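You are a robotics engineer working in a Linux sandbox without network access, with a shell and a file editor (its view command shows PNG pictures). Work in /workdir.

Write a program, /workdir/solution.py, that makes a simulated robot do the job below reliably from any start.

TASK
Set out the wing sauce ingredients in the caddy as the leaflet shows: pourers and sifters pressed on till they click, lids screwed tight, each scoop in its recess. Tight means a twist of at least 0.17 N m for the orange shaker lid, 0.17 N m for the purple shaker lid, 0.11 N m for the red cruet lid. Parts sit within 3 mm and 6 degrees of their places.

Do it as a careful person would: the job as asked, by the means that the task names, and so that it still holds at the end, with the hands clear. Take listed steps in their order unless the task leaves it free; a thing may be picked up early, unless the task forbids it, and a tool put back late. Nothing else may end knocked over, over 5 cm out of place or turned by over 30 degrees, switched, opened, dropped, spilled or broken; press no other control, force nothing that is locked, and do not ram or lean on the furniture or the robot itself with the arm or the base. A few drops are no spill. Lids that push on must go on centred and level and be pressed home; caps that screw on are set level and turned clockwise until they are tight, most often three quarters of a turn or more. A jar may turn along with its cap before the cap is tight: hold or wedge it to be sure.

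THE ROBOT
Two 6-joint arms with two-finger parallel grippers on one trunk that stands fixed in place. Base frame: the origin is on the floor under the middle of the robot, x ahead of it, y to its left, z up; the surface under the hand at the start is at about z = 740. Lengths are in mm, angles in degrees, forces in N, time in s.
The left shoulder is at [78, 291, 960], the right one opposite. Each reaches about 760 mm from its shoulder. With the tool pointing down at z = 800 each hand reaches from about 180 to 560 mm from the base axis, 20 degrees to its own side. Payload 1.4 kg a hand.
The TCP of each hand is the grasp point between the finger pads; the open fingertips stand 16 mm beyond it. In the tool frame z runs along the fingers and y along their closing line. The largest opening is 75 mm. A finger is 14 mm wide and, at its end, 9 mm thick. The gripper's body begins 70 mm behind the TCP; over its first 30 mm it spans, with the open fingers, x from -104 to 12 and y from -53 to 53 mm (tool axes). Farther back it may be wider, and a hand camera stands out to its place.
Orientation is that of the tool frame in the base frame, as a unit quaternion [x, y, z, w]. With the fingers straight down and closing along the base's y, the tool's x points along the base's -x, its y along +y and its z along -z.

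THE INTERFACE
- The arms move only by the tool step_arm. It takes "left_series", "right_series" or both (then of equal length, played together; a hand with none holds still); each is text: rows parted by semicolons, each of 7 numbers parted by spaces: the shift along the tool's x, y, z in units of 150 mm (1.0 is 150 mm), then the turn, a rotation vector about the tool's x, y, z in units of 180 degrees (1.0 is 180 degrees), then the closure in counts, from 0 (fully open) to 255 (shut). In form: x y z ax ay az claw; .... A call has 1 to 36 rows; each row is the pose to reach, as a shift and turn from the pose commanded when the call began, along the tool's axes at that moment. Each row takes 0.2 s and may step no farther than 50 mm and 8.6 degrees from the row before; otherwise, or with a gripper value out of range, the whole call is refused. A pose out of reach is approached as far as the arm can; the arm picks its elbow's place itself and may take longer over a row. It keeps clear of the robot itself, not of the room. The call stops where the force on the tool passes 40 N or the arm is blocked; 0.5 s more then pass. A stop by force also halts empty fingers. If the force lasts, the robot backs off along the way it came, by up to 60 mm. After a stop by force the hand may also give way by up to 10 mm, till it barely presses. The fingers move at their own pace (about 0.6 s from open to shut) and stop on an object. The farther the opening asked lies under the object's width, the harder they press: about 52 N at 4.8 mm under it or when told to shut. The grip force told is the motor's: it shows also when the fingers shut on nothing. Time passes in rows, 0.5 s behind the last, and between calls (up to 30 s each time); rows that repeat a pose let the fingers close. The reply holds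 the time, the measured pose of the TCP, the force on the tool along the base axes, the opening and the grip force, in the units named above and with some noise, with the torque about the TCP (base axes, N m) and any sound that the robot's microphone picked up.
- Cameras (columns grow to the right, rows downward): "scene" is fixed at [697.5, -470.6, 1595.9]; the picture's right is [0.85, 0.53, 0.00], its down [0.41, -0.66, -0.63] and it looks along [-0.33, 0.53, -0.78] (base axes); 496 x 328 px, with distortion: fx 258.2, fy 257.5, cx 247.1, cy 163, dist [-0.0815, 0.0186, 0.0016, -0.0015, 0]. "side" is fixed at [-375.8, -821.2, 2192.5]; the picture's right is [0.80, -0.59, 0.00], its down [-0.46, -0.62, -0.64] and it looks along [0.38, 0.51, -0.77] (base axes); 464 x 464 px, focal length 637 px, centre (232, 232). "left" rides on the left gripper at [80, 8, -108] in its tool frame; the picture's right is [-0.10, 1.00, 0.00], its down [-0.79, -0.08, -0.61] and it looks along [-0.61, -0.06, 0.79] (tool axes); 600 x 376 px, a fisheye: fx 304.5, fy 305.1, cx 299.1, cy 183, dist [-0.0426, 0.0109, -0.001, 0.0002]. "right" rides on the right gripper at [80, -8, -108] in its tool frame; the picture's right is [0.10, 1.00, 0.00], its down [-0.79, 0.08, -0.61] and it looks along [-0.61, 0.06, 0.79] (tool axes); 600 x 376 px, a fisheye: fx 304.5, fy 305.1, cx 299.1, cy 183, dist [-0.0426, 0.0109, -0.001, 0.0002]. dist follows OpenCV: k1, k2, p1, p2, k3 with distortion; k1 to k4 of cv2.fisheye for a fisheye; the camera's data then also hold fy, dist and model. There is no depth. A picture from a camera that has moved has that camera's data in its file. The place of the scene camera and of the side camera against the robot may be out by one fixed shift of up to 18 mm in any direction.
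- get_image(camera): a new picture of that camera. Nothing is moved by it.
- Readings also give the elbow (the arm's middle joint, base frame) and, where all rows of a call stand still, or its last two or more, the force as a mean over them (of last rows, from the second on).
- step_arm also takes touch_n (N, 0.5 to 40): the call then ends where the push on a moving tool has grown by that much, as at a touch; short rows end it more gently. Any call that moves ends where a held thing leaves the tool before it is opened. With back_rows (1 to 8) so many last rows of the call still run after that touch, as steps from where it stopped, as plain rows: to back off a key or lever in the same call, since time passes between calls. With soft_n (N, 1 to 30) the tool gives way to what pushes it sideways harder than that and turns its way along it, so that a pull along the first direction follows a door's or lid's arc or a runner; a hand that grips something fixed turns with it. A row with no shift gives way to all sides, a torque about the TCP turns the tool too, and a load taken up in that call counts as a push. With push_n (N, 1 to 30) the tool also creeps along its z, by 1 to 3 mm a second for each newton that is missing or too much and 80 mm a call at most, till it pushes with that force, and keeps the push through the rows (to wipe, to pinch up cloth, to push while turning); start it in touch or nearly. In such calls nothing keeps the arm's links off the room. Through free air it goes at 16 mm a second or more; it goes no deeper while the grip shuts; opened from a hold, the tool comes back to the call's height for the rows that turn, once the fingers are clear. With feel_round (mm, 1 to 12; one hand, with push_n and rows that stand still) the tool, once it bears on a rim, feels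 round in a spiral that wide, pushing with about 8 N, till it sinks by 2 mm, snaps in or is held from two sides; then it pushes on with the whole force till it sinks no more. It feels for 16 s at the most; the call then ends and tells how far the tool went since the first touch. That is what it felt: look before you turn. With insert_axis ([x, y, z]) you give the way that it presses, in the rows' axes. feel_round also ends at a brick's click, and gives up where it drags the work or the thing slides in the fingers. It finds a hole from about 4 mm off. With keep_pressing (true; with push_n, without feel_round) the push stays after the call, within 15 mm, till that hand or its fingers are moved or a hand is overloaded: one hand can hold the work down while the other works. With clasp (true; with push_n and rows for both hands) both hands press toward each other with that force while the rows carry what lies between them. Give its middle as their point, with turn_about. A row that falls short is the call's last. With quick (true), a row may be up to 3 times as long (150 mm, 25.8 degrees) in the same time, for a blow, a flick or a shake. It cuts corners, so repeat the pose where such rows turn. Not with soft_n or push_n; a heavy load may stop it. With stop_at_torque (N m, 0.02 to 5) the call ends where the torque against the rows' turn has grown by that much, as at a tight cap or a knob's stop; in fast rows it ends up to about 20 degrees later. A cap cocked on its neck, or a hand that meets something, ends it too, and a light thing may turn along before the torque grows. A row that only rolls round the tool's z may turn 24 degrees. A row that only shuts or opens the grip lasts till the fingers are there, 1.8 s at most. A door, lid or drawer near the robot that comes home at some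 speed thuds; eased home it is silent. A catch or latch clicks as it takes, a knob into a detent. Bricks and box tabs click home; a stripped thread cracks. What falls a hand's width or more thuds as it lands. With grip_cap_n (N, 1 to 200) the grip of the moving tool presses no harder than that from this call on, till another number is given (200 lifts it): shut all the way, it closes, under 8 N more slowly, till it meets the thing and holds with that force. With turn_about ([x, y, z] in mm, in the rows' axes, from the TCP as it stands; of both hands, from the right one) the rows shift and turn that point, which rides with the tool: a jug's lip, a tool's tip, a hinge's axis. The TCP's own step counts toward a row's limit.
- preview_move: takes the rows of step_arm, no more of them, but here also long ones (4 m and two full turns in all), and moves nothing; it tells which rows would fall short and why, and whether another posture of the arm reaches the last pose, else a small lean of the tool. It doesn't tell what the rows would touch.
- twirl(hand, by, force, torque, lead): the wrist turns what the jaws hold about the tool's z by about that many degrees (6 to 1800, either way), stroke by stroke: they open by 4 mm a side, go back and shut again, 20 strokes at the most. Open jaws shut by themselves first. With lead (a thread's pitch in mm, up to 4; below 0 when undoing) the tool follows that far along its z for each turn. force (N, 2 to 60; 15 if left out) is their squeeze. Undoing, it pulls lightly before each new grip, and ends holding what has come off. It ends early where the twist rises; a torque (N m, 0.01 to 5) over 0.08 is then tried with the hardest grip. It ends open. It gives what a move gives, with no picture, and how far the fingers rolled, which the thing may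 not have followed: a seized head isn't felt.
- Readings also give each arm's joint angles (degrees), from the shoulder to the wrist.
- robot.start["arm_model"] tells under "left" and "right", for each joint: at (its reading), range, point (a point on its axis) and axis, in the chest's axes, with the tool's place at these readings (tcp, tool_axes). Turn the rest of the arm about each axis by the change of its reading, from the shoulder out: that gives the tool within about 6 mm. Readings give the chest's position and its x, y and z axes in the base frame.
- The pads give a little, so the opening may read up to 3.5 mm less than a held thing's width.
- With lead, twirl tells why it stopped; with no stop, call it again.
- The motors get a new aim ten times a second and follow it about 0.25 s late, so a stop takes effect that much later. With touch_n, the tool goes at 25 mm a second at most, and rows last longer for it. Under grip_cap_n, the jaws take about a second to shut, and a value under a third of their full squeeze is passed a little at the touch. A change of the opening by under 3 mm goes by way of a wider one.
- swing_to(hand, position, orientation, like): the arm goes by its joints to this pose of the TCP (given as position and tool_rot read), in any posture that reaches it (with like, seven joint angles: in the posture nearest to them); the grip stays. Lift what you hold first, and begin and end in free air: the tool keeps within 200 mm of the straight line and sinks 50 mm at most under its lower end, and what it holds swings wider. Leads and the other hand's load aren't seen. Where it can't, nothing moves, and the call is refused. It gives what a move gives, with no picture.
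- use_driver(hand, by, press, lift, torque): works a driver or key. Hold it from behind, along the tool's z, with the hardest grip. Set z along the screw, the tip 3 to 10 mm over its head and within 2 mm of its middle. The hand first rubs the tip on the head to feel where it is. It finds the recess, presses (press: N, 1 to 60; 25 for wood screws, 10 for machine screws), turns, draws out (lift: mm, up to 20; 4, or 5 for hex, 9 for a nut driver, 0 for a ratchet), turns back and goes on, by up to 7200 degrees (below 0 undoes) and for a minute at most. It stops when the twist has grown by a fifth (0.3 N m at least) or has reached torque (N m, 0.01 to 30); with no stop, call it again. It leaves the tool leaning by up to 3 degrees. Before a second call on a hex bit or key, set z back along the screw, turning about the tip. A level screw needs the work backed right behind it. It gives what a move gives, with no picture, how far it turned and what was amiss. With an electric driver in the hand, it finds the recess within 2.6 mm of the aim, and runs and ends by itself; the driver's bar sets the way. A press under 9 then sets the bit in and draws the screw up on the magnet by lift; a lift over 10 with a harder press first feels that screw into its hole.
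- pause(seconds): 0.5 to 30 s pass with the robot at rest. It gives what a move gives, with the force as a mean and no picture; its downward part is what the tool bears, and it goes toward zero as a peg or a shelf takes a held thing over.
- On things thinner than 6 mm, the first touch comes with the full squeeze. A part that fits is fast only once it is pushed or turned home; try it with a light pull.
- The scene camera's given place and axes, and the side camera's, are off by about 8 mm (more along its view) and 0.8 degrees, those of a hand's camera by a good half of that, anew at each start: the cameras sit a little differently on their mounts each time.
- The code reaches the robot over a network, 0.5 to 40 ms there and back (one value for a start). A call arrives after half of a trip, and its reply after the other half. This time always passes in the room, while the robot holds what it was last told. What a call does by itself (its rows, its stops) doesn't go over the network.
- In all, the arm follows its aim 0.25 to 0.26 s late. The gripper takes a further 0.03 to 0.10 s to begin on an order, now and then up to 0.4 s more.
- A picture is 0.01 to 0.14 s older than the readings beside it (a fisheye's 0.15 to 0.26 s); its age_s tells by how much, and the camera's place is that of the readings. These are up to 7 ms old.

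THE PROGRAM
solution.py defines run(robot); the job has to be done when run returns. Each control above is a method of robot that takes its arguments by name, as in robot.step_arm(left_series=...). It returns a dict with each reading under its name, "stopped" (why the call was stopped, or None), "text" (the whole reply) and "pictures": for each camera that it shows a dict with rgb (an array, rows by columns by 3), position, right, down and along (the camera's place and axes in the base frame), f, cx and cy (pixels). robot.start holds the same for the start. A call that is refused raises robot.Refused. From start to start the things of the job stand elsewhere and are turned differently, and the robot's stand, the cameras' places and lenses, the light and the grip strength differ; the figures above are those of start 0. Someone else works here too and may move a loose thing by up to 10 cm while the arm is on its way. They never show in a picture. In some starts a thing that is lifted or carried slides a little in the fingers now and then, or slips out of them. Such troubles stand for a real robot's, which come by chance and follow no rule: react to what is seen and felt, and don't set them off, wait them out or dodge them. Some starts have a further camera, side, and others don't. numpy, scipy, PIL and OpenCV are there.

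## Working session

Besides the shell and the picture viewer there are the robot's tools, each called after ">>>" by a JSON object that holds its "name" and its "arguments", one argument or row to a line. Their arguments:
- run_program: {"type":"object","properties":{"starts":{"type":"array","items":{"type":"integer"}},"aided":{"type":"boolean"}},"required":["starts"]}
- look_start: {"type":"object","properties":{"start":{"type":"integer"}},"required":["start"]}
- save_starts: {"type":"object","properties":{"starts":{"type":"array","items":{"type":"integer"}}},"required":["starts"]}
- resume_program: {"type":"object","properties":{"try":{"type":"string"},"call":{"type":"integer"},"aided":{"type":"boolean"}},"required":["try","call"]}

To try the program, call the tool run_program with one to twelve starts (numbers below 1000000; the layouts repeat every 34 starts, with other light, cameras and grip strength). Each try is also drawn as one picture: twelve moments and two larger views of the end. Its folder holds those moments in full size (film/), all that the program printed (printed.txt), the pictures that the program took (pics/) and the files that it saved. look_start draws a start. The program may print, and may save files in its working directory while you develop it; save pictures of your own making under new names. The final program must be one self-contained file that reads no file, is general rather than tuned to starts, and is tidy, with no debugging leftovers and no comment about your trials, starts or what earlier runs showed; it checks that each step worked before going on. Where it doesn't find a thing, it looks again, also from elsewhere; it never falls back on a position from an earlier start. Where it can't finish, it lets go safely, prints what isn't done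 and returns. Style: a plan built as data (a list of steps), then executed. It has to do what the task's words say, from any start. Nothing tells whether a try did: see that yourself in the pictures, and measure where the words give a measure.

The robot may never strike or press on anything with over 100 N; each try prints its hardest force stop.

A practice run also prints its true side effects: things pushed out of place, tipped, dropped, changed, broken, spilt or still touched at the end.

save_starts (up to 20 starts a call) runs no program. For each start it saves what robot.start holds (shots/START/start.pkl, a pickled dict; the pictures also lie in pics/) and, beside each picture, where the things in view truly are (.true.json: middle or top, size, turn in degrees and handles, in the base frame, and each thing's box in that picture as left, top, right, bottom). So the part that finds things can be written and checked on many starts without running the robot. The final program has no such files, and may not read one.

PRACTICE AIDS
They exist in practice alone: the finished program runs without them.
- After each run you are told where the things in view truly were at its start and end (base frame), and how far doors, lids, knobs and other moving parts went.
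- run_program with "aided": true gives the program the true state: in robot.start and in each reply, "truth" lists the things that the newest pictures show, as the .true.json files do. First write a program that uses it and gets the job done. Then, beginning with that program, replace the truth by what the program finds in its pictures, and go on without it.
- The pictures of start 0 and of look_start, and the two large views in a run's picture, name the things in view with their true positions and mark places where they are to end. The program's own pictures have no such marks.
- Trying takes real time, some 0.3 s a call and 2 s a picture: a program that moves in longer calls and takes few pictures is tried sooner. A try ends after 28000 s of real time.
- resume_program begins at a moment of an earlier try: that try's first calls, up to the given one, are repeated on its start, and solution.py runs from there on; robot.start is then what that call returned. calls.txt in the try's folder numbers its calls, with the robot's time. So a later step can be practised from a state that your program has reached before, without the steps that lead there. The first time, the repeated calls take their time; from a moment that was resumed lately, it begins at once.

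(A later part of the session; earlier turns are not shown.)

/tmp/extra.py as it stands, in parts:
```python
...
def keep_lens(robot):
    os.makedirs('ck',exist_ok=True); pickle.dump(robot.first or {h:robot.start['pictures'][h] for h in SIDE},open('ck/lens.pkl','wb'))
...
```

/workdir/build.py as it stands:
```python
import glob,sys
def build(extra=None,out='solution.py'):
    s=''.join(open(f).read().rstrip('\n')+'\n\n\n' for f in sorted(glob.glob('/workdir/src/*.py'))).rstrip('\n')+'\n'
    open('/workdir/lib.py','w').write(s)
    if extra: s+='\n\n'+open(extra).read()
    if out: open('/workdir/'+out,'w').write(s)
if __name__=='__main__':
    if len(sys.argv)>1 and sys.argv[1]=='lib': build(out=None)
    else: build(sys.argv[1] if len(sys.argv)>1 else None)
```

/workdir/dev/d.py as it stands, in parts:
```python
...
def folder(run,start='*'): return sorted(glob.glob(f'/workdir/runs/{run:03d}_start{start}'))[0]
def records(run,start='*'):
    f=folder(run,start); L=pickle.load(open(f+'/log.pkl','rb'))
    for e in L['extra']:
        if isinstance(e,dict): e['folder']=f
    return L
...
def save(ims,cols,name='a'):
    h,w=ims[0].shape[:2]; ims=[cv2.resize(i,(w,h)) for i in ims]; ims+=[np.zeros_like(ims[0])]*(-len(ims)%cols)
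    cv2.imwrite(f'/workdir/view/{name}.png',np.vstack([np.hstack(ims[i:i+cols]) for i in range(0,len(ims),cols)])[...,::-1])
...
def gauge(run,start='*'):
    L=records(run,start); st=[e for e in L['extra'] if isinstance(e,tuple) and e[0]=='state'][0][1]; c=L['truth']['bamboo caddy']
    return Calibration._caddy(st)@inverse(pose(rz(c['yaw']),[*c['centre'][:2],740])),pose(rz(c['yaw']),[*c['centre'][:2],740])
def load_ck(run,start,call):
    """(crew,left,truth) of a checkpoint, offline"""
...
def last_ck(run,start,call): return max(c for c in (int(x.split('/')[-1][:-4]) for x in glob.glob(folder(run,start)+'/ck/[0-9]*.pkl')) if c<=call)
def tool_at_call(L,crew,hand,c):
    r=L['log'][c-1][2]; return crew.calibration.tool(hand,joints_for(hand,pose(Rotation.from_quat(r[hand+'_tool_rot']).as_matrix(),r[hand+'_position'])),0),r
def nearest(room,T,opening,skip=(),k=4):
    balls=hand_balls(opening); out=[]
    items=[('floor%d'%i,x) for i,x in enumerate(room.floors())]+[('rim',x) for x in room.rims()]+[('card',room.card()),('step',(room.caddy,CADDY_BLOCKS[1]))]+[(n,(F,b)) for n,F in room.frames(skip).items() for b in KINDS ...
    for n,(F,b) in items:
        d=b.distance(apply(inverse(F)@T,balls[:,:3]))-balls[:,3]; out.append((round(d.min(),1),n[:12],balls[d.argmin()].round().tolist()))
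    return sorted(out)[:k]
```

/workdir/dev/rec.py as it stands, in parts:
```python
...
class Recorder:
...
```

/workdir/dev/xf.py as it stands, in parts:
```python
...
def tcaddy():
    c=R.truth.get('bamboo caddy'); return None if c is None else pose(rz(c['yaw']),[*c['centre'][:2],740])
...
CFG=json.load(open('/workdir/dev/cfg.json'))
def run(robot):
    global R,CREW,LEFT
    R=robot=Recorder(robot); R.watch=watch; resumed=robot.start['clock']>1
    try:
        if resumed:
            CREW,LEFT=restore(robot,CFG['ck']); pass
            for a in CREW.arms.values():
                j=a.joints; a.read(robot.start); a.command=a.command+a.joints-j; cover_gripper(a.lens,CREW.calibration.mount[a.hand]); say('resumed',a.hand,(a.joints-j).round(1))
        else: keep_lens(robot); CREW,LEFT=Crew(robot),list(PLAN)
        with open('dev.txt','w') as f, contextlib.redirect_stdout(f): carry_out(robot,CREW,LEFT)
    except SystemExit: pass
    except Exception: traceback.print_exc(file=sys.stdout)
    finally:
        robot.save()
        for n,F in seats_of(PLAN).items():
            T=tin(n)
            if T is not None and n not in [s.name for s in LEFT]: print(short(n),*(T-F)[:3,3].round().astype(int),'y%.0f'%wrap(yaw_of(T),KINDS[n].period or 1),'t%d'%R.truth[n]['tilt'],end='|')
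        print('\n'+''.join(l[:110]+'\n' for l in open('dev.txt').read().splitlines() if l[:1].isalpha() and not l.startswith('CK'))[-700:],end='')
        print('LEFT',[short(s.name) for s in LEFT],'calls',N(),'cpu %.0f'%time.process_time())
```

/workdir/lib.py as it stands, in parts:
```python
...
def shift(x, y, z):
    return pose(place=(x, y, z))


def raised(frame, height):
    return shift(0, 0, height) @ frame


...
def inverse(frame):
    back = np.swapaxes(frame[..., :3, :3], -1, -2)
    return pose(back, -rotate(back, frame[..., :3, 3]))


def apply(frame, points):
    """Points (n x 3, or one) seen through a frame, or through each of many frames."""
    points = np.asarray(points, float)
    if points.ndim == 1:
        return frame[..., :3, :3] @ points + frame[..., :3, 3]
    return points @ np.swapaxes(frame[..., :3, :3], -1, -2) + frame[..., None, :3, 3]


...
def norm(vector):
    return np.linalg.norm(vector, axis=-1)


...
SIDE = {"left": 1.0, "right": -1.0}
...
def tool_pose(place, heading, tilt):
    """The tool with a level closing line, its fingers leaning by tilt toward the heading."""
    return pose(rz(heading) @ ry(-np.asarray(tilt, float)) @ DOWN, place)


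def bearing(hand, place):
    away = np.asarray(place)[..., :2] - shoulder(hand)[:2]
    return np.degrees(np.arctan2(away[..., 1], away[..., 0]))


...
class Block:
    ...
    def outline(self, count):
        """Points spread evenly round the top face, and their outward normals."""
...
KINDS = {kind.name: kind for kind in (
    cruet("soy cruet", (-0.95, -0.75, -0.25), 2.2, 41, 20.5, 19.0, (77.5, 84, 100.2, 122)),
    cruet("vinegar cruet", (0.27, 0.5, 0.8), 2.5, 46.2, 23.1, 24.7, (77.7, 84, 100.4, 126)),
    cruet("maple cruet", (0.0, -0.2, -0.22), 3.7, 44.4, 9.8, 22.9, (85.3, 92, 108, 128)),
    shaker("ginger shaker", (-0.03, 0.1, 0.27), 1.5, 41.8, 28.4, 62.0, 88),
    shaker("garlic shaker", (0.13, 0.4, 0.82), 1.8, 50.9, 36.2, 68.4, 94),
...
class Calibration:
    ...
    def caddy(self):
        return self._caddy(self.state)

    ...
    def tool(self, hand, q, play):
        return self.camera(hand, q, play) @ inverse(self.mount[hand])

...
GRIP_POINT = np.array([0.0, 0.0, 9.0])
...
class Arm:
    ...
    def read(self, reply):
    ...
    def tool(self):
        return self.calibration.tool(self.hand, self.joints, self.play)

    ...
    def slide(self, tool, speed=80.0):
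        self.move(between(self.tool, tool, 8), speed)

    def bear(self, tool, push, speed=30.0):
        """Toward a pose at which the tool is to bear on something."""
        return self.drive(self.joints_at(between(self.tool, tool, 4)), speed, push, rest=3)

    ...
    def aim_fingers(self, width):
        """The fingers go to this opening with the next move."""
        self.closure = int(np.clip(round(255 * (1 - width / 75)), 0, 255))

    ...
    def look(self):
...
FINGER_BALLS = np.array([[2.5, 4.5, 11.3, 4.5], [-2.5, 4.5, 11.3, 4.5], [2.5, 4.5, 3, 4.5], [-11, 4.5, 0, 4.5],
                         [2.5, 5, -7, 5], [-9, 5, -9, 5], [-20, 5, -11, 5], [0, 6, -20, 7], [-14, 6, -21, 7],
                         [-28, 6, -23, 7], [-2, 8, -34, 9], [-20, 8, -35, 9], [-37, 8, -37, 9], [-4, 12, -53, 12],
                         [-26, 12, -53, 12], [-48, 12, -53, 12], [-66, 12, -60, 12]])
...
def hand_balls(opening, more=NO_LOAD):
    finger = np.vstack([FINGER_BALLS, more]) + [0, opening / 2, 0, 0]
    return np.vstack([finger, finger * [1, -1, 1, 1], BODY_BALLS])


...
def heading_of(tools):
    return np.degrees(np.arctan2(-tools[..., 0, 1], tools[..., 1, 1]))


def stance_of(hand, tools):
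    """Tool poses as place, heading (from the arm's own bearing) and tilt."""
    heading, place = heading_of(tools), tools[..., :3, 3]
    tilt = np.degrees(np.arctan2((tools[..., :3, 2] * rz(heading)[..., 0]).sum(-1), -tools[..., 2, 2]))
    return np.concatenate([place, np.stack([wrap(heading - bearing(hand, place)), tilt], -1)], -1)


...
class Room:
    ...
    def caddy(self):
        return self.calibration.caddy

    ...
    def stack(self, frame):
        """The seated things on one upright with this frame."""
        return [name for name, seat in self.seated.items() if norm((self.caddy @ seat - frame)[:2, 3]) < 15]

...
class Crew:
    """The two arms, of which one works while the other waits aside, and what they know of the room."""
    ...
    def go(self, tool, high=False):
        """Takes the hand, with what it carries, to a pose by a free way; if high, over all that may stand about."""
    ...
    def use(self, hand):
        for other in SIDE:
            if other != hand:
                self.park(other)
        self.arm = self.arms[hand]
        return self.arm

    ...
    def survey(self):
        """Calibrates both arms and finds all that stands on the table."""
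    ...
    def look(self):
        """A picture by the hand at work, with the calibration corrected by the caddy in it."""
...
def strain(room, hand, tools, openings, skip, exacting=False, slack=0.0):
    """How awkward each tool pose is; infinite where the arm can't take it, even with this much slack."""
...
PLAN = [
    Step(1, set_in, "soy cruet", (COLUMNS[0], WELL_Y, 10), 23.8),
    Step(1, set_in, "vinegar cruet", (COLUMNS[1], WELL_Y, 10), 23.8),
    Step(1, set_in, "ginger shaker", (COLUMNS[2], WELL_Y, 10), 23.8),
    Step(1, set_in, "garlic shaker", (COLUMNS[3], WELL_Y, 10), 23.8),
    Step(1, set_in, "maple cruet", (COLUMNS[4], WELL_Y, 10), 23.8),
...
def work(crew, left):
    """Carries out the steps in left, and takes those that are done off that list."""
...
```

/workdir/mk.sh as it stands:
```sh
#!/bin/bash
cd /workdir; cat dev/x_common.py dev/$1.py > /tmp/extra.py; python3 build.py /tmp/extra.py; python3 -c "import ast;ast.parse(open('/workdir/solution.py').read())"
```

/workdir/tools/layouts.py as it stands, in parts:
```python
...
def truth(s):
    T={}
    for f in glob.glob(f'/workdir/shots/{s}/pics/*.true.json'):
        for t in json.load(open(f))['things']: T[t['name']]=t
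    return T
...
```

```bash
cd /workdir && cat > /tmp/a.py <<'E'
for st,calls,hand in ((42,(493,494,495,496,497,505,506,507,508,516,517,518),None),(50,(672,673,684,685,686,687,707,708,709,710),None),(40,(757,758,759,776,777,786,787,788,789,790,797,798,799,800,801),None),(44,(437,438,439,455,456,460,468,469,470),None),(46,(440,441,442,455,456,457,458,459,486,487),None)):
    L=records(34,st); ck=last_ck(34,st,calls[0]); crew,left,truth=load_ck(34,st,ck); room=crew.room
    print('start',st,'ck',ck,'caddy',room.calibration.state[-3:])
    hand=[e for e in L['extra'] if isinstance(e,tuple) and e[0]=='bear' and e[1]>=calls[0]][0][3]
    for c in calls:
        if hand+'_tool_rot' not in L['log'][c-1][2]: continue
        T,r=tool_at_call(L,crew,hand,c); op=r[hand+'_width']
        lid=min([n for n in room.seated if 'lid' in n],key=lambda n:norm((room.caddy@room.seated[n])[:2,3]-apply(T,GRIP_POINT)[:2]))
        print(c,hand[0],'hd %.0f tilt %.0f'%(heading_of(T),stance_of(hand,T)[4]),'op',op,'off',(apply(T,GRIP_POINT)-(room.caddy@room.seated[lid])[:3,3]).round(1),[(float(a),b,c) for a,b,c in nearest(room,T,op,room.stack(room.caddy@room.seated[lid]),1)])
E
./py < /tmp/a.py
```

```text
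start 42 ck 473 caddy [ 472.51   71.88 -178.71]
493 l hd -25 tilt 26 op 41.2 off [-0.8 -0.3 11.5] [(20.2, 'beige pourer', [-28.0, 27.0, -23.0, 7.0])]
494 l hd -37 tilt 26 op 41.2 off [-0.5 -0.6 11.8] [(14.9, 'beige pourer', [-28.0, 27.0, -23.0, 7.0])]
495 l hd -45 tilt 26 op 41.2 off [-0.7 -0.2 13.1] [(12.4, 'beige pourer', [-28.0, 27.0, -23.0, 7.0])]
496 l hd -45 tilt 26 op 41.2 off [-1.8 -2.1 13.7] [(13.3, 'beige pourer', [-28.0, 27.0, -23.0, 7.0])]
497 l hd -45 tilt 26 op 53.2 off [-1.3 -1.3 13.8] [(10.5, 'beige pourer', [-28.0, 33.0, -23.0, 7.0])]
505 l hd -37 tilt 26 op 40.4 off [-0.5 -1.1 13.5] [(15.0, 'beige pourer', [-28.0, 26.0, -23.0, 7.0])]
506 l hd -45 tilt 26 op 40.4 off [-0.5 -1.1 13.3] [(12.4, 'beige pourer', [-28.0, 26.0, -23.0, 7.0])]
507 l hd -45 tilt 26 op 40.4 off [-0.2 -0.9 14.3] [(12.5, 'beige pourer', [-28.0, 26.0, -23.0, 7.0])]
508 l hd -45 tilt 26 op 53.6 off [ 0.4 -1.2 14.6] [(9.4, 'beige pourer', [-28.0, 33.0, -23.0, 7.0])]
516 l hd -37 tilt 26 op 41.4 off [-0.2 -0.7 12.1] [(14.6, 'beige pourer', [-28.0, 27.0, -23.0, 7.0])]
517 l hd -45 tilt 26 op 41.4 off [-0.4 -1.4 12.9] [(12.0, 'beige pourer', [-28.0, 27.0, -23.0, 7.0])]
518 l hd -45 tilt 26 op 41.4 off [ 0.3 -1.1 13.9] [(11.5, 'beige pourer', [-28.0, 27.0, -23.0, 7.0])]
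start 50 ck 654 caddy [ 385.02  158.5  -176.16]
672 l hd -26 tilt 20 op 41.4 off [-0.6  1.3 14.4] [(17.1, 'beige pourer', [-28.0, 27.0, -23.0, 7.0])]
673 l hd -29 tilt 20 op 41.4 off [-0.6  1.2 14.3] [(15.6, 'beige pourer', [-28.0, 27.0, -23.0, 7.0])]
684 l hd -29 tilt 20 op 41.2 off [-1.6  1.8 14.4] [(16.5, 'purple shake', [2.0, -26.0, -7.0, 5.0])]
685 l hd -36 tilt 20 op 41.2 off [-1.4  1.8 14.9] [(13.9, 'beige pourer', [-28.0, 27.0, -23.0, 7.0])]
686 l hd -36 tilt 20 op 41.2 off [-2.3  0.1 15.2] [(13.7, 'purple shake', [2.0, -26.0, -7.0, 5.0])]
687 l hd -36 tilt 20 op 53.1 off [-1.3  0.  15.3] [(11.8, 'beige pourer', [-28.0, 33.0, -23.0, 7.0])]
707 l hd -29 tilt 19 op 41.9 off [-3.   3.1 12.3] [(14.6, 'purple shake', [2.0, -26.0, -7.0, 5.0])]
708 l hd -37 tilt 19 op 41.9 off [-3.   3.3 12.1] [(11.6, 'purple shake', [2.0, -26.0, -7.0, 5.0])]
709 l hd -37 tilt 19 op 41.9 off [-3.4  1.7 12.6] [(11.7, 'purple shake', [2.0, -26.0, -7.0, 5.0])]
710 l hd -37 tilt 19 op 53.4 off [-3.3  1.7 12.5] [(10.0, 'purple shake', [2.0, -32.0, -7.0, 5.0])]
start 40 ck 737 caddy [382.64  76.96 -88.07]
757 l hd -128 tilt 9 op 41.5 off [-0.4  2.  13.5] [(13.0, 'purple shake', [-20.0, 26.0, -11.0, 5.0])]
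758 l hd -128 tilt 9 op 41.5 off [ 0.2  1.8 14. ] [(13.3, 'purple shake', [-20.0, 26.0, -11.0, 5.0])]
759 l hd -128 tilt 9 op 53.4 off [ 0.4  1.4 13.2] [(11.1, 'purple shake', [-20.0, 32.0, -11.0, 5.0])]
776 l hd -49 tilt 10 op 53.2 off [-0.8  1.2 11.5] [(9.9, 'purple shake', [-20.0, -32.0, -11.0, 5.0])]
777 l hd -49 tilt 9 op 40.6 off [-2.4  2.   9.7] [(11.7, 'purple shake', [-20.0, -25.0, -11.0, 5.0])]
786 l hd -128 tilt 9 op 53.5 off [-0.1  3.8 10.1] [(10.9, 'purple shake', [-20.0, 32.0, -11.0, 5.0])]
787 l hd -49 tilt 9 op 53.5 off [-3.3  4.6 10.2] [(12.3, 'beige pourer', [-2.0, 35.0, -34.0, 9.0])]
788 l hd -49 tilt 9 op 53.5 off [-4.   2.9 10.2] [(11.2, 'purple shake', [-20.0, -32.0, -11.0, 5.0])]
789 l hd -49 tilt 10 op 53.5 off [-0.2  2.  12.2] [(10.5, 'purple shake', [-20.0, -32.0, -11.0, 5.0])]
790 l hd -48 tilt 10 op 41.3 off [ 0.6  1.9 12.1] [(12.2, 'purple shake', [-20.0, -26.0, -11.0, 5.0])]
797 l hd -128 tilt 10 op 41.3 off [ 0.2  2.6 11.1] [(12.6, 'purple shake', [-20.0, 26.0, -11.0, 5.0])]
798 l hd -128 tilt 10 op 41.3 off [ 0.1  1.9 11.8] [(12.4, 'purple shake', [-20.0, 26.0, -11.0, 5.0])]
799 l hd -127 tilt 10 op 53.3 off [ 1.3  1.5 11.7] [(11.0, 'purple shake', [-20.0, 32.0, -11.0, 5.0])]
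800 l hd -48 tilt 10 op 53.3 off [ 0.9  2.4 12.3] [(10.8, 'purple shake', [-20.0, -32.0, -11.0, 5.0])]
801 l hd -48 tilt 10 op 40.9 off [ 1.6  2.  12.4] [(12.4, 'purple shake', [-20.0, -25.0, -11.0, 5.0])]
start 44 ck 424 caddy [342.01 211.49 -89.48]
437 l hd -49 tilt 10 op 48.3 off [-0.3 -1.1 13. ] [(14.3, 'maple cruet', [-28.0, -30.0, -23.0, 7.0])]
438 l hd -51 tilt 10 op 48.3 off [ 0.2 -1.  12.7] [(14.9, 'maple cruet', [-28.0, -30.0, -23.0, 7.0])]
439 l hd -53 tilt 10 op 48.3 off [ 0.2 -0.9 12.6] [(15.9, 'maple cruet', [-28.0, -30.0, -23.0, 7.0])]
455 l hd -34 tilt 10 op 49.1 off [-0.6 -1.3 12.5] [(11.3, 'maple cruet', [-28.0, -31.0, -23.0, 7.0])]
456 l hd -46 tilt 10 op 49.1 off [-0.1 -1.2 12.2] [(12.8, 'maple cruet', [-28.0, -31.0, -23.0, 7.0])]
460 l hd -56 tilt 10 op 49.1 off [ 0.8 -0.8 12.5] [(17.0, 'maple cruet', [-28.0, -31.0, -23.0, 7.0])]
468 l hd -122 tilt 10 op 49.1 off [ 2.  -1.4 12.1] [(17.4, 'maple cruet', [-28.0, 31.0, -23.0, 7.0])]
469 l hd -122 tilt 10 op 61.2 off [ 1.9 -1.2 12.4] [(17.3, 'maple cruet', [-28.0, 37.0, -23.0, 7.0])]
470 l hd -23 tilt 8 op 61.4 off [-7.5 -0.3 16.1] [(9.3, 'maple cruet', [-28.0, -37.0, -23.0, 7.0])]
start 46 ck 416 caddy [403.58  38.33  -9.9 ]
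440 l hd 37 tilt -0 op 53.2 off [-2.4 -0.1 11.3] [(10.2, 'vinegar crue', [2.0, 31.0, 11.0, 4.0])]
441 l hd 37 tilt -0 op 53.2 off [-1.8  0.4 12.3] [(11.2, 'vinegar crue', [2.0, 31.0, 11.0, 4.0])]
442 l hd 37 tilt -0 op 53.6 off [ 0.3 -0.1 14.3] [(13.4, 'vinegar crue', [2.0, 31.0, 11.0, 4.0])]
455 l hd -62 tilt -0 op 53.4 off [-1.5  1.  13.3] [(9.5, 'vinegar crue', [2.0, -31.0, 11.0, 4.0])]
456 l hd 37 tilt -1 op 53.4 off [ 0.7 -3.8 14.1] [(12.7, 'vinegar crue', [2.0, 31.0, 11.0, 4.0])]
457 l hd 37 tilt -0 op 53.4 off [ 0.7 -2.9 13.9] [(12.8, 'vinegar crue', [2.0, 31.0, 11.0, 4.0])]
458 l hd 37 tilt -0 op 53.4 off [ 0.9 -2.6 13.9] [(13.0, 'vinegar crue', [2.0, 31.0, 11.0, 4.0])]
459 l hd 37 tilt -0 op 53.4 off [ 0.6 -1.6 14. ] [(13.1, 'vinegar crue', [2.0, 31.0, 11.0, 4.0])]
486 l hd -62 tilt -0 op 41.0 off [1.1 0.8 9.5] [(12.1, 'white sifter', [-20.0, 26.0, -11.0, 5.0])]
487 l hd -62 tilt 0 op 53.4 off [0.8 0.5 9.7] [(9.5, 'white sifter', [-20.0, 32.0, -11.0, 5.0])]
```

```bash
cd /workdir && cat dev/rec.py; ./py <<'E'
L=records(34,42); print(L.keys()); e=L['log'][494]; print(e[0],str(e[1])[:100],list(e[2].keys()),len(e)); print(e[3] if len(e)>3 else None)
E
```

```text
import pickle,time,numpy as np
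np.set_printoptions(precision=2,suppress=True,linewidth=190)
class Recorder:
    def __init__(s,robot): s._r=robot; s.start=robot.start; s.Refused=robot.Refused; s.watch=None; s.log=[]; s.tag=''; s.truth={}; s._truth(robot.start); s.extra=[]; s.base=0; s.first={}
    def _truth(s,r):
        for t in r.get('truth') or []:
            o=s.truth.get(t['name']); s.truth[t['name']]=t
            if o is not None and s.watch: s.watch(o,t)
    def __getattr__(s,n):
        f=getattr(s._r,n)
        def g(**k):
            r=f(**k); s._truth(r); s.log.append((n,{a:b for a,b in k.items() if not a.endswith('series')},{a:b for a,b in r.items() if a not in('left','right','scene','side','pictures','truth','text')},s.tag)); return r
        return g
    def save(s): pickle.dump(dict(log=s.log,extra=s.extra,truth=s.truth),open('log.pkl','wb'))
dict_keys(['log', 'extra', 'truth'])
step_arm {} ['stopped', 'clock', 'left_position', 'left_tool_rot', 'left_contact_force', 'left_mean force', 'left_moment', 'left_width', 'left_grasp_force', 'left_joint angles', 'left_elbow', 'right_position', 'right_tool_rot', 'right_contact_force', 'right_mean force', 'right_moment', 'right_width', 'right_grasp_force', 'right_joint angles', 'right_elbow', "left joints allow a turn about the tool's z of", 'chest position', 'chest axes'] 4
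orange shaker lid
```

```bash
cd /workdir; ls runs/034_start42 runs/034_start42/film; ls runs/034_start42/pics | head -5;  ls runs/034_start42/pics | wc -l
```

```text
runs/034_start42:
calls.txt
ck
dev.txt
film
film.png
log.pkl
pics
printed.txt
sh
solution.py

runs/034_start42/film:
00_0s.png
01_63s.png
02_110s.png
03_211s.png
04_335s.png
05_464s.png
06_719s.png
07_941s.png
08_1161s.png
09_1429s.png
10_1670s.png
11_2043s.png
000_left.json
000_left.png
000_right.json
000_right.png
000_scene.json
306
```

```bash
cd /workdir && cat > /tmp/a.py <<'E'
import re,os
sh={n.replace('half ','h').replace('tablespoon','TB').replace('teaspoon','ts').replace(' scoop','').split()[0]:n for n in KINDS}
out=[]
for run,st in [(34,s) for s in (38,39,40,42,44,46,47,48,49,50)]+[(33,35),(33,43)]+[(32,s) for s in (35,36,37,41,43,45,53,60)]:
    f=folder(run,st)
    if not os.path.exists(f+'/dev.txt'): continue
    lines=[re.match(r'(\d+) +!! MOVED (\w+) \[(.*?)\] to \[(.*?)\] yaw \S+ \S+ tilt (\d+) (\d+)',l) for l in open(f+'/dev.txt')]
    lines=[m for m in lines if m and m[2] in('beige','blue','purple','white','orange','yellow','maple','vinegar') and int(m[6])>=3]
    if not lines: continue
    L=records(run,st); G,C=gauge(run,st)
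    for m in lines:
        c=int(m[1])+1; n=sh[m[2]]
        try: crew,left,truth=load_ck(run,st,last_ck(run,st,c))
        except Exception as e: continue
        room=crew.room
        b=[e for e in L['extra'] if isinstance(e,tuple) and e[0]=='bear' and abs(e[1]-c)<6]
        if not b or n not in room.seated: continue
        hand=b[0][3]
        if c>len(L['log']) or hand+'_tool_rot' not in L['log'][c-1][2]: continue
        T,r=tool_at_call(L,crew,hand,c); op=r[hand+'_width']
        F=room.caddy@room.seated[n]; d=np.array([float(v) for v in m[4].split(',')])-truth[n]['centre']; d[2]=0
        k=KINDS[n]; hc=F[2,3]+k.top/2-(room.caddy[2,3]+10)
        pts=[]
        for name in room.stack(F):
            Fn=room.caddy@room.seated[name]
            for blk in KINDS[name].solids:
                o=blk.outline(32)[0]
                for z in np.linspace(blk.low,blk.high,5):
                    p=apply(Fn,np.c_[o[:,:2],np.full(len(o),z)]); p+=d*((p[:,2]-room.caddy[2,3]-10)/hc)[:,None]; pts.append(p)
        P=apply(inverse(T),np.vstack(pts)); balls=hand_balls(op); D=(norm(P[:,None]-balls[:,:3])-balls[:,3]).min(1); p=P[D.argmin()]
        print(run,st,c,m[2],'tilt',m[6],'d',d[:2],'op',op,'gap %.1f'%D.min(),'pt',np.r_[p[0],abs(p[1])-op/2,p[2]].round(0))
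        out.append((P,op))
pickle.dump(out,open('/tmp/contacts.pkl','wb'))
E
./py < /tmp/a.py
```

```text
34 40 760 white tilt 7 d [10. -1.] op 53.4 gap 15.4 pt [-35.  11.   2.]
34 40 760 purple tilt 7 d [10. -1.] op 53.4 gap 15.3 pt [-34.  11.   2.]
34 40 789 white tilt 5 d [-3. -1.] op 53.5 gap 10.6 pt [-29.   8.   1.]
34 40 789 purple tilt 5 d [-3. -1.] op 53.5 gap 10.6 pt [-29.   8.   1.]
34 40 800 white tilt 5 d [-2. -1.] op 53.3 gap 11.1 pt [-29.   8.   2.]
34 40 800 purple tilt 5 d [-2. -1.] op 53.3 gap 11.1 pt [-29.   8.   2.]
34 40 811 white tilt 5 d [-2. -1.] op 53.2 gap 10.6 pt [-30.   9.   0.]
34 40 811 purple tilt 5 d [-2. -1.] op 53.2 gap 10.6 pt [-30.   9.   0.]
34 40 822 white tilt 4 d [-3.  0.] op 53.1 gap 9.6 pt [-28.  10.  -0.]
34 40 822 purple tilt 4 d [-4.  0.] op 53.1 gap 9.4 pt [-27.  11.  -0.]
34 40 826 orange tilt 3 d [-2. -2.] op 41.7 gap -2.0 pt [-3.  2. 12.]
34 42 495 beige tilt 4 d [ 2. -8.] op 41.2 gap 17.3 pt [-48.  13. -11.]
34 42 517 vinegar tilt 3 d [ 1. -3.] op 41.4 gap 16.0 pt [-45.  16. -12.]
34 42 517 beige tilt 3 d [ 2. -6.] op 41.4 gap 15.9 pt [-45.  16. -12.]
34 42 530 beige tilt 3 d [7. 0.] op 53.0 gap 15.9 pt [-45.  14. -10.]
34 42 543 beige tilt 4 d [ 6. -5.] op 52.9 gap 17.0 pt [-47.  14. -11.]
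34 44 456 maple tilt 5 d [-3. -1.] op 49.1 gap 13.9 pt [-42.  20. -16.]
34 44 470 maple tilt 6 d [6. 0.] op 61.4 gap 12.2 pt [-40.  17. -13.]
34 46 456 white tilt 4 d [2. 7.] op 53.4 gap 16.4 pt [-34.   6.   5.]
34 46 487 white tilt 4 d [6. 1.] op 53.4 gap 13.5 pt [-28.  16.   1.]
34 46 488 white tilt 4 d [3. 6.] op 53.4 gap 13.9 pt [-34.   7.   2.]
34 50 699 beige tilt 3 d [1. 6.] op 53.0 gap 18.8 pt [-52.   6. -13.]
34 50 708 beige tilt 4 d [ 3. -8.] op 41.9 gap 19.7 pt [-54.  11. -14.]
34 50 710 beige tilt 4 d [ 6. -4.] op 53.4 gap 19.6 pt [-53.  12. -14.]
34 50 711 vinegar tilt 3 d [0. 3.] op 53.4 gap 17.7 pt [-51.   6. -14.]
34 50 711 beige tilt 3 d [1. 7.] op 53.4 gap 18.9 pt [-52.   6. -13.]
34 50 720 vinegar tilt 4 d [ 1. -4.] op 40.6 gap 19.0 pt [-53.  10. -14.]
34 50 720 beige tilt 4 d [ 3. -8.] op 40.6 gap 19.6 pt [-54.  11. -14.]
34 50 723 beige tilt 4 d [ 7. -5.] op 53.3 gap 20.1 pt [-54.  11. -14.]
34 50 724 vinegar tilt 4 d [0. 3.] op 53.3 gap 17.7 pt [-51.   6. -14.]
34 50 724 beige tilt 4 d [1. 7.] op 53.3 gap 18.9 pt [-52.   6. -14.]
33 43 495 white tilt 3 d [1. 4.] op 53.3 gap 14.7 pt [-33.  12.   2.]
33 43 511 white tilt 5 d [1. 7.] op 53.4 gap 14.5 pt [-33.  11.   2.]
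33 43 524 white tilt 4 d [1. 5.] op 53.4 gap 13.4 pt [-32.  12.   1.]
32 37 834 white tilt 4 d [3. 4.] op 48.5 gap 2.6 pt [ 6. -1. 14.]
32 37 987 vinegar tilt 3 d [ 3. -2.] op 53.9 gap 18.8 pt [-52.   5. -13.]
32 37 987 beige tilt 3 d [ 5. -3.] op 53.9 gap 17.2 pt [-50.   5. -14.]
32 37 1022 beige tilt 3 d [ 5. -4.] op 53.5 gap 17.5 pt [-52.   6. -15.]
32 37 1032 beige tilt 3 d [ 6. -4.] op 53.4 gap 17.5 pt [-51.   6. -15.]
32 37 1041 beige tilt 3 d [ 5. -4.] op 53.5 gap 16.6 pt [-52.   7. -16.]
32 43 543 white tilt 3 d [-4.  2.] op 41.5 gap 12.7 pt [-25.  11.   6.]
32 43 555 white tilt 3 d [0. 4.] op 53.5 gap 14.3 pt [-32.  12.   3.]
32 43 571 white tilt 6 d [0. 7.] op 53.1 gap 13.4 pt [-31.  10.   3.]
32 43 586 white tilt 3 d [4. 1.] op 53.5 gap 13.0 pt [-29.  14.   2.]
32 43 587 white tilt 6 d [0. 8.] op 53.6 gap 13.7 pt [-32.  11.   2.]
32 43 599 white tilt 3 d [4. 0.] op 52.6 gap 13.0 pt [-29.  14.   2.]
32 43 600 white tilt 6 d [1. 8.] op 53.0 gap 13.5 pt [-32.  12.   1.]
32 43 615 white tilt 6 d [1. 8.] op 53.1 gap 12.5 pt [-32.  11.  -0.]
32 45 879 white tilt 3 d [5. 3.] op 41.4 gap 10.7 pt [-27.   8.   2.]
32 45 879 purple tilt 3 d [5. 3.] op 41.4 gap 10.7 pt [-27.   8.   2.]
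32 45 891 white tilt 7 d [10. -5.] op 53.7 gap 14.7 pt [-34.  15.  -1.]
32 45 891 purple tilt 7 d [10. -5.] op 53.7 gap 14.6 pt [-33.  15.  -1.]
32 45 905 white tilt 4 d [ 6. -2.] op 53.3 gap 12.1 pt [-27.   9.   4.]
32 45 905 purple tilt 4 d [ 6. -1.] op 53.3 gap 11.3 pt [-24.  12.   3.]
32 45 919 white tilt 6 d [10. -3.] op 53.2 gap 13.6 pt [-35.  13.  -4.]
32 45 919 purple tilt 6 d [10. -3.] op 53.2 gap 13.4 pt [-35.  13.  -4.]
32 53 766 maple tilt 9 d [-7.  7.] op 47.8 gap 28.3 pt [ 32.  -8. -17.]
```

```bash
cd /workdir
python3 - <<'E'
s=open('/workdir/dev/xf.py').read()
s=s[:s.index('def run(robot):')]+'''
def run(robot):
    global R,CREW,LEFT
    R=robot=Recorder(robot); keep_lens(robot); CREW,LEFT=Crew(robot),[PLAN[0],PLAN[5]]; crew=CREW; room=crew.room; D=[]
    try:
        with open('dev.txt','w') as f, contextlib.redirect_stdout(f):
            crew.survey(); work(crew,LEFT)
        lip=apply(room.caddy@room.seated['blue pourer'],[0,0,28.3]); op=50
        probes=[((-15+1.2*(z-16)-22,y,z),(1,0,0)) for y in (0,9,18) for z in (12,3,-8,-20,-32,-45)]
        probes+=[((x,30-z/4,z),(0,-1,0)) for x,z in ((0,8),(0,-10),(0,-30),(0,-50),(-20,-5),(-20,-25),(-20,-50),(-40,-20),(-40,-35),(-40,-50),(-60,-35),(-60,-50),(-80,-50))]
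        probes+=[((28,7,z),(-1,0,0)) for z in (5,-15,-40)]
        best=None
        for hand in SIDE:
            for hd in range(-80,81,10):
                Rm=tool_pose(np.zeros(3),bearing(hand,lip)+hd,0)
                T=np.array([shift(*(lip-apply(Rm,[p[0],p[1]+op/2,p[2]])))@Rm for p,_ in probes])
                c=strain(room,hand,T,op,['soy cruet','blue pourer']).max()
                if best is None or c<best[0]: best=c,hand,Rm
        c,hand,Rm=best; print(hand,c); arm=crew.use(hand); arm.aim_fingers(op)
        def at(p): return shift(*(lip-apply(Rm,[p[0],p[1]+op/2,p[2]])))@Rm
        crew.go(raised(at((-40,40,10)),40)); crew.look()
        t0=np.array(R.truth['blue pourer']['centre']); G0=room.caddy@inverse(tcaddy()); last=None
        for p,d in probes:
            p,d=np.array(p,float),np.array(d,float)
            if last is not None and (last!=d).any(): arm.slide(shift(0,0,lip[2]+45-arm.tool[2,3])@arm.tool,100); arm.slide(at((p[0],p[1],45)),100)
            last=d; arm.slide(at(p),80); t0=np.array(R.truth['blue pourer']['centre'])
            for k in range(1,16):
                arm.bear(at(p+d*4*k),0,40); dd=G0[:3,:3]@(np.array(R.truth['blue pourer']['centre'])-t0); dd[2]=0
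                q=apply(inverse(arm.tool),lip+1.1*dd)-[0,arm.opening/2,0]; D.append((p,d,k,q,dd,arm.force))
                if norm(dd)>1.9 or norm(arm.force)>3.5: break
            print(p.round(),k,'lip at',q.round(1),'d',dd[:2].round(),'F',arm.force.round())
            arm.slide(at(p),80)
        arm.slide(shift(0,0,lip[2]+60-arm.tool[2,3])@arm.tool,100)
    except Exception: traceback.print_exc(file=sys.stdout)
    finally: robot.save(); pickle.dump(D,open('probe.pkl','wb'))
'''
open('/workdir/dev/xp.py','w').write(s)
E
./mk.sh xp; grep -c "blue.*true\|true.*blue" runs/034_start*/dev.txt; grep -A12 "take blue" runs/034_start{39,46,48}/dev.txt | grep -E "taken|take" | cut -c1-200
```

```text
runs/034_start38/dev.txt:0
runs/034_start39/dev.txt:0
runs/034_start40/dev.txt:0
runs/034_start42/dev.txt:0
runs/034_start44/dev.txt:0
runs/034_start46/dev.txt:0
runs/034_start47/dev.txt:0
runs/034_start48/dev.txt:0
runs/034_start49/dev.txt:0
runs/034_start50/dev.txt:0
runs/034_start39/dev.txt:240 take blue right
runs/034_start39/dev.txt-254   taken stance [ 410. -361.  792.   70.   45.] open 24.2 in hand [ 8.3  0.1 17.5] F [-0.1 -0.2 -0.7] true [475.3 101.3  34.5] yaw -16 tilt 0
runs/034_start46/dev.txt:230 take blue right
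runs/034_start46/dev.txt-243   taken stance [ 239. -463.  797.  -28.   20.] open 24.0 in hand [ 3.6 -0.  19.8] F [ 0.2  0.  -0.7] true [ -69.5 -526.4   35.5] yaw -46 tilt 0
runs/034_start48/dev.txt:254 take blue right
runs/034_start48/dev.txt-270   taken stance [ 412. -401.  796.   86.   45.] open 24.0 in hand [ 9.4  0.1 18.8] F [-0.   0.2 -0.4] true [460.    8.   33.5] yaw -71 tilt 0
```

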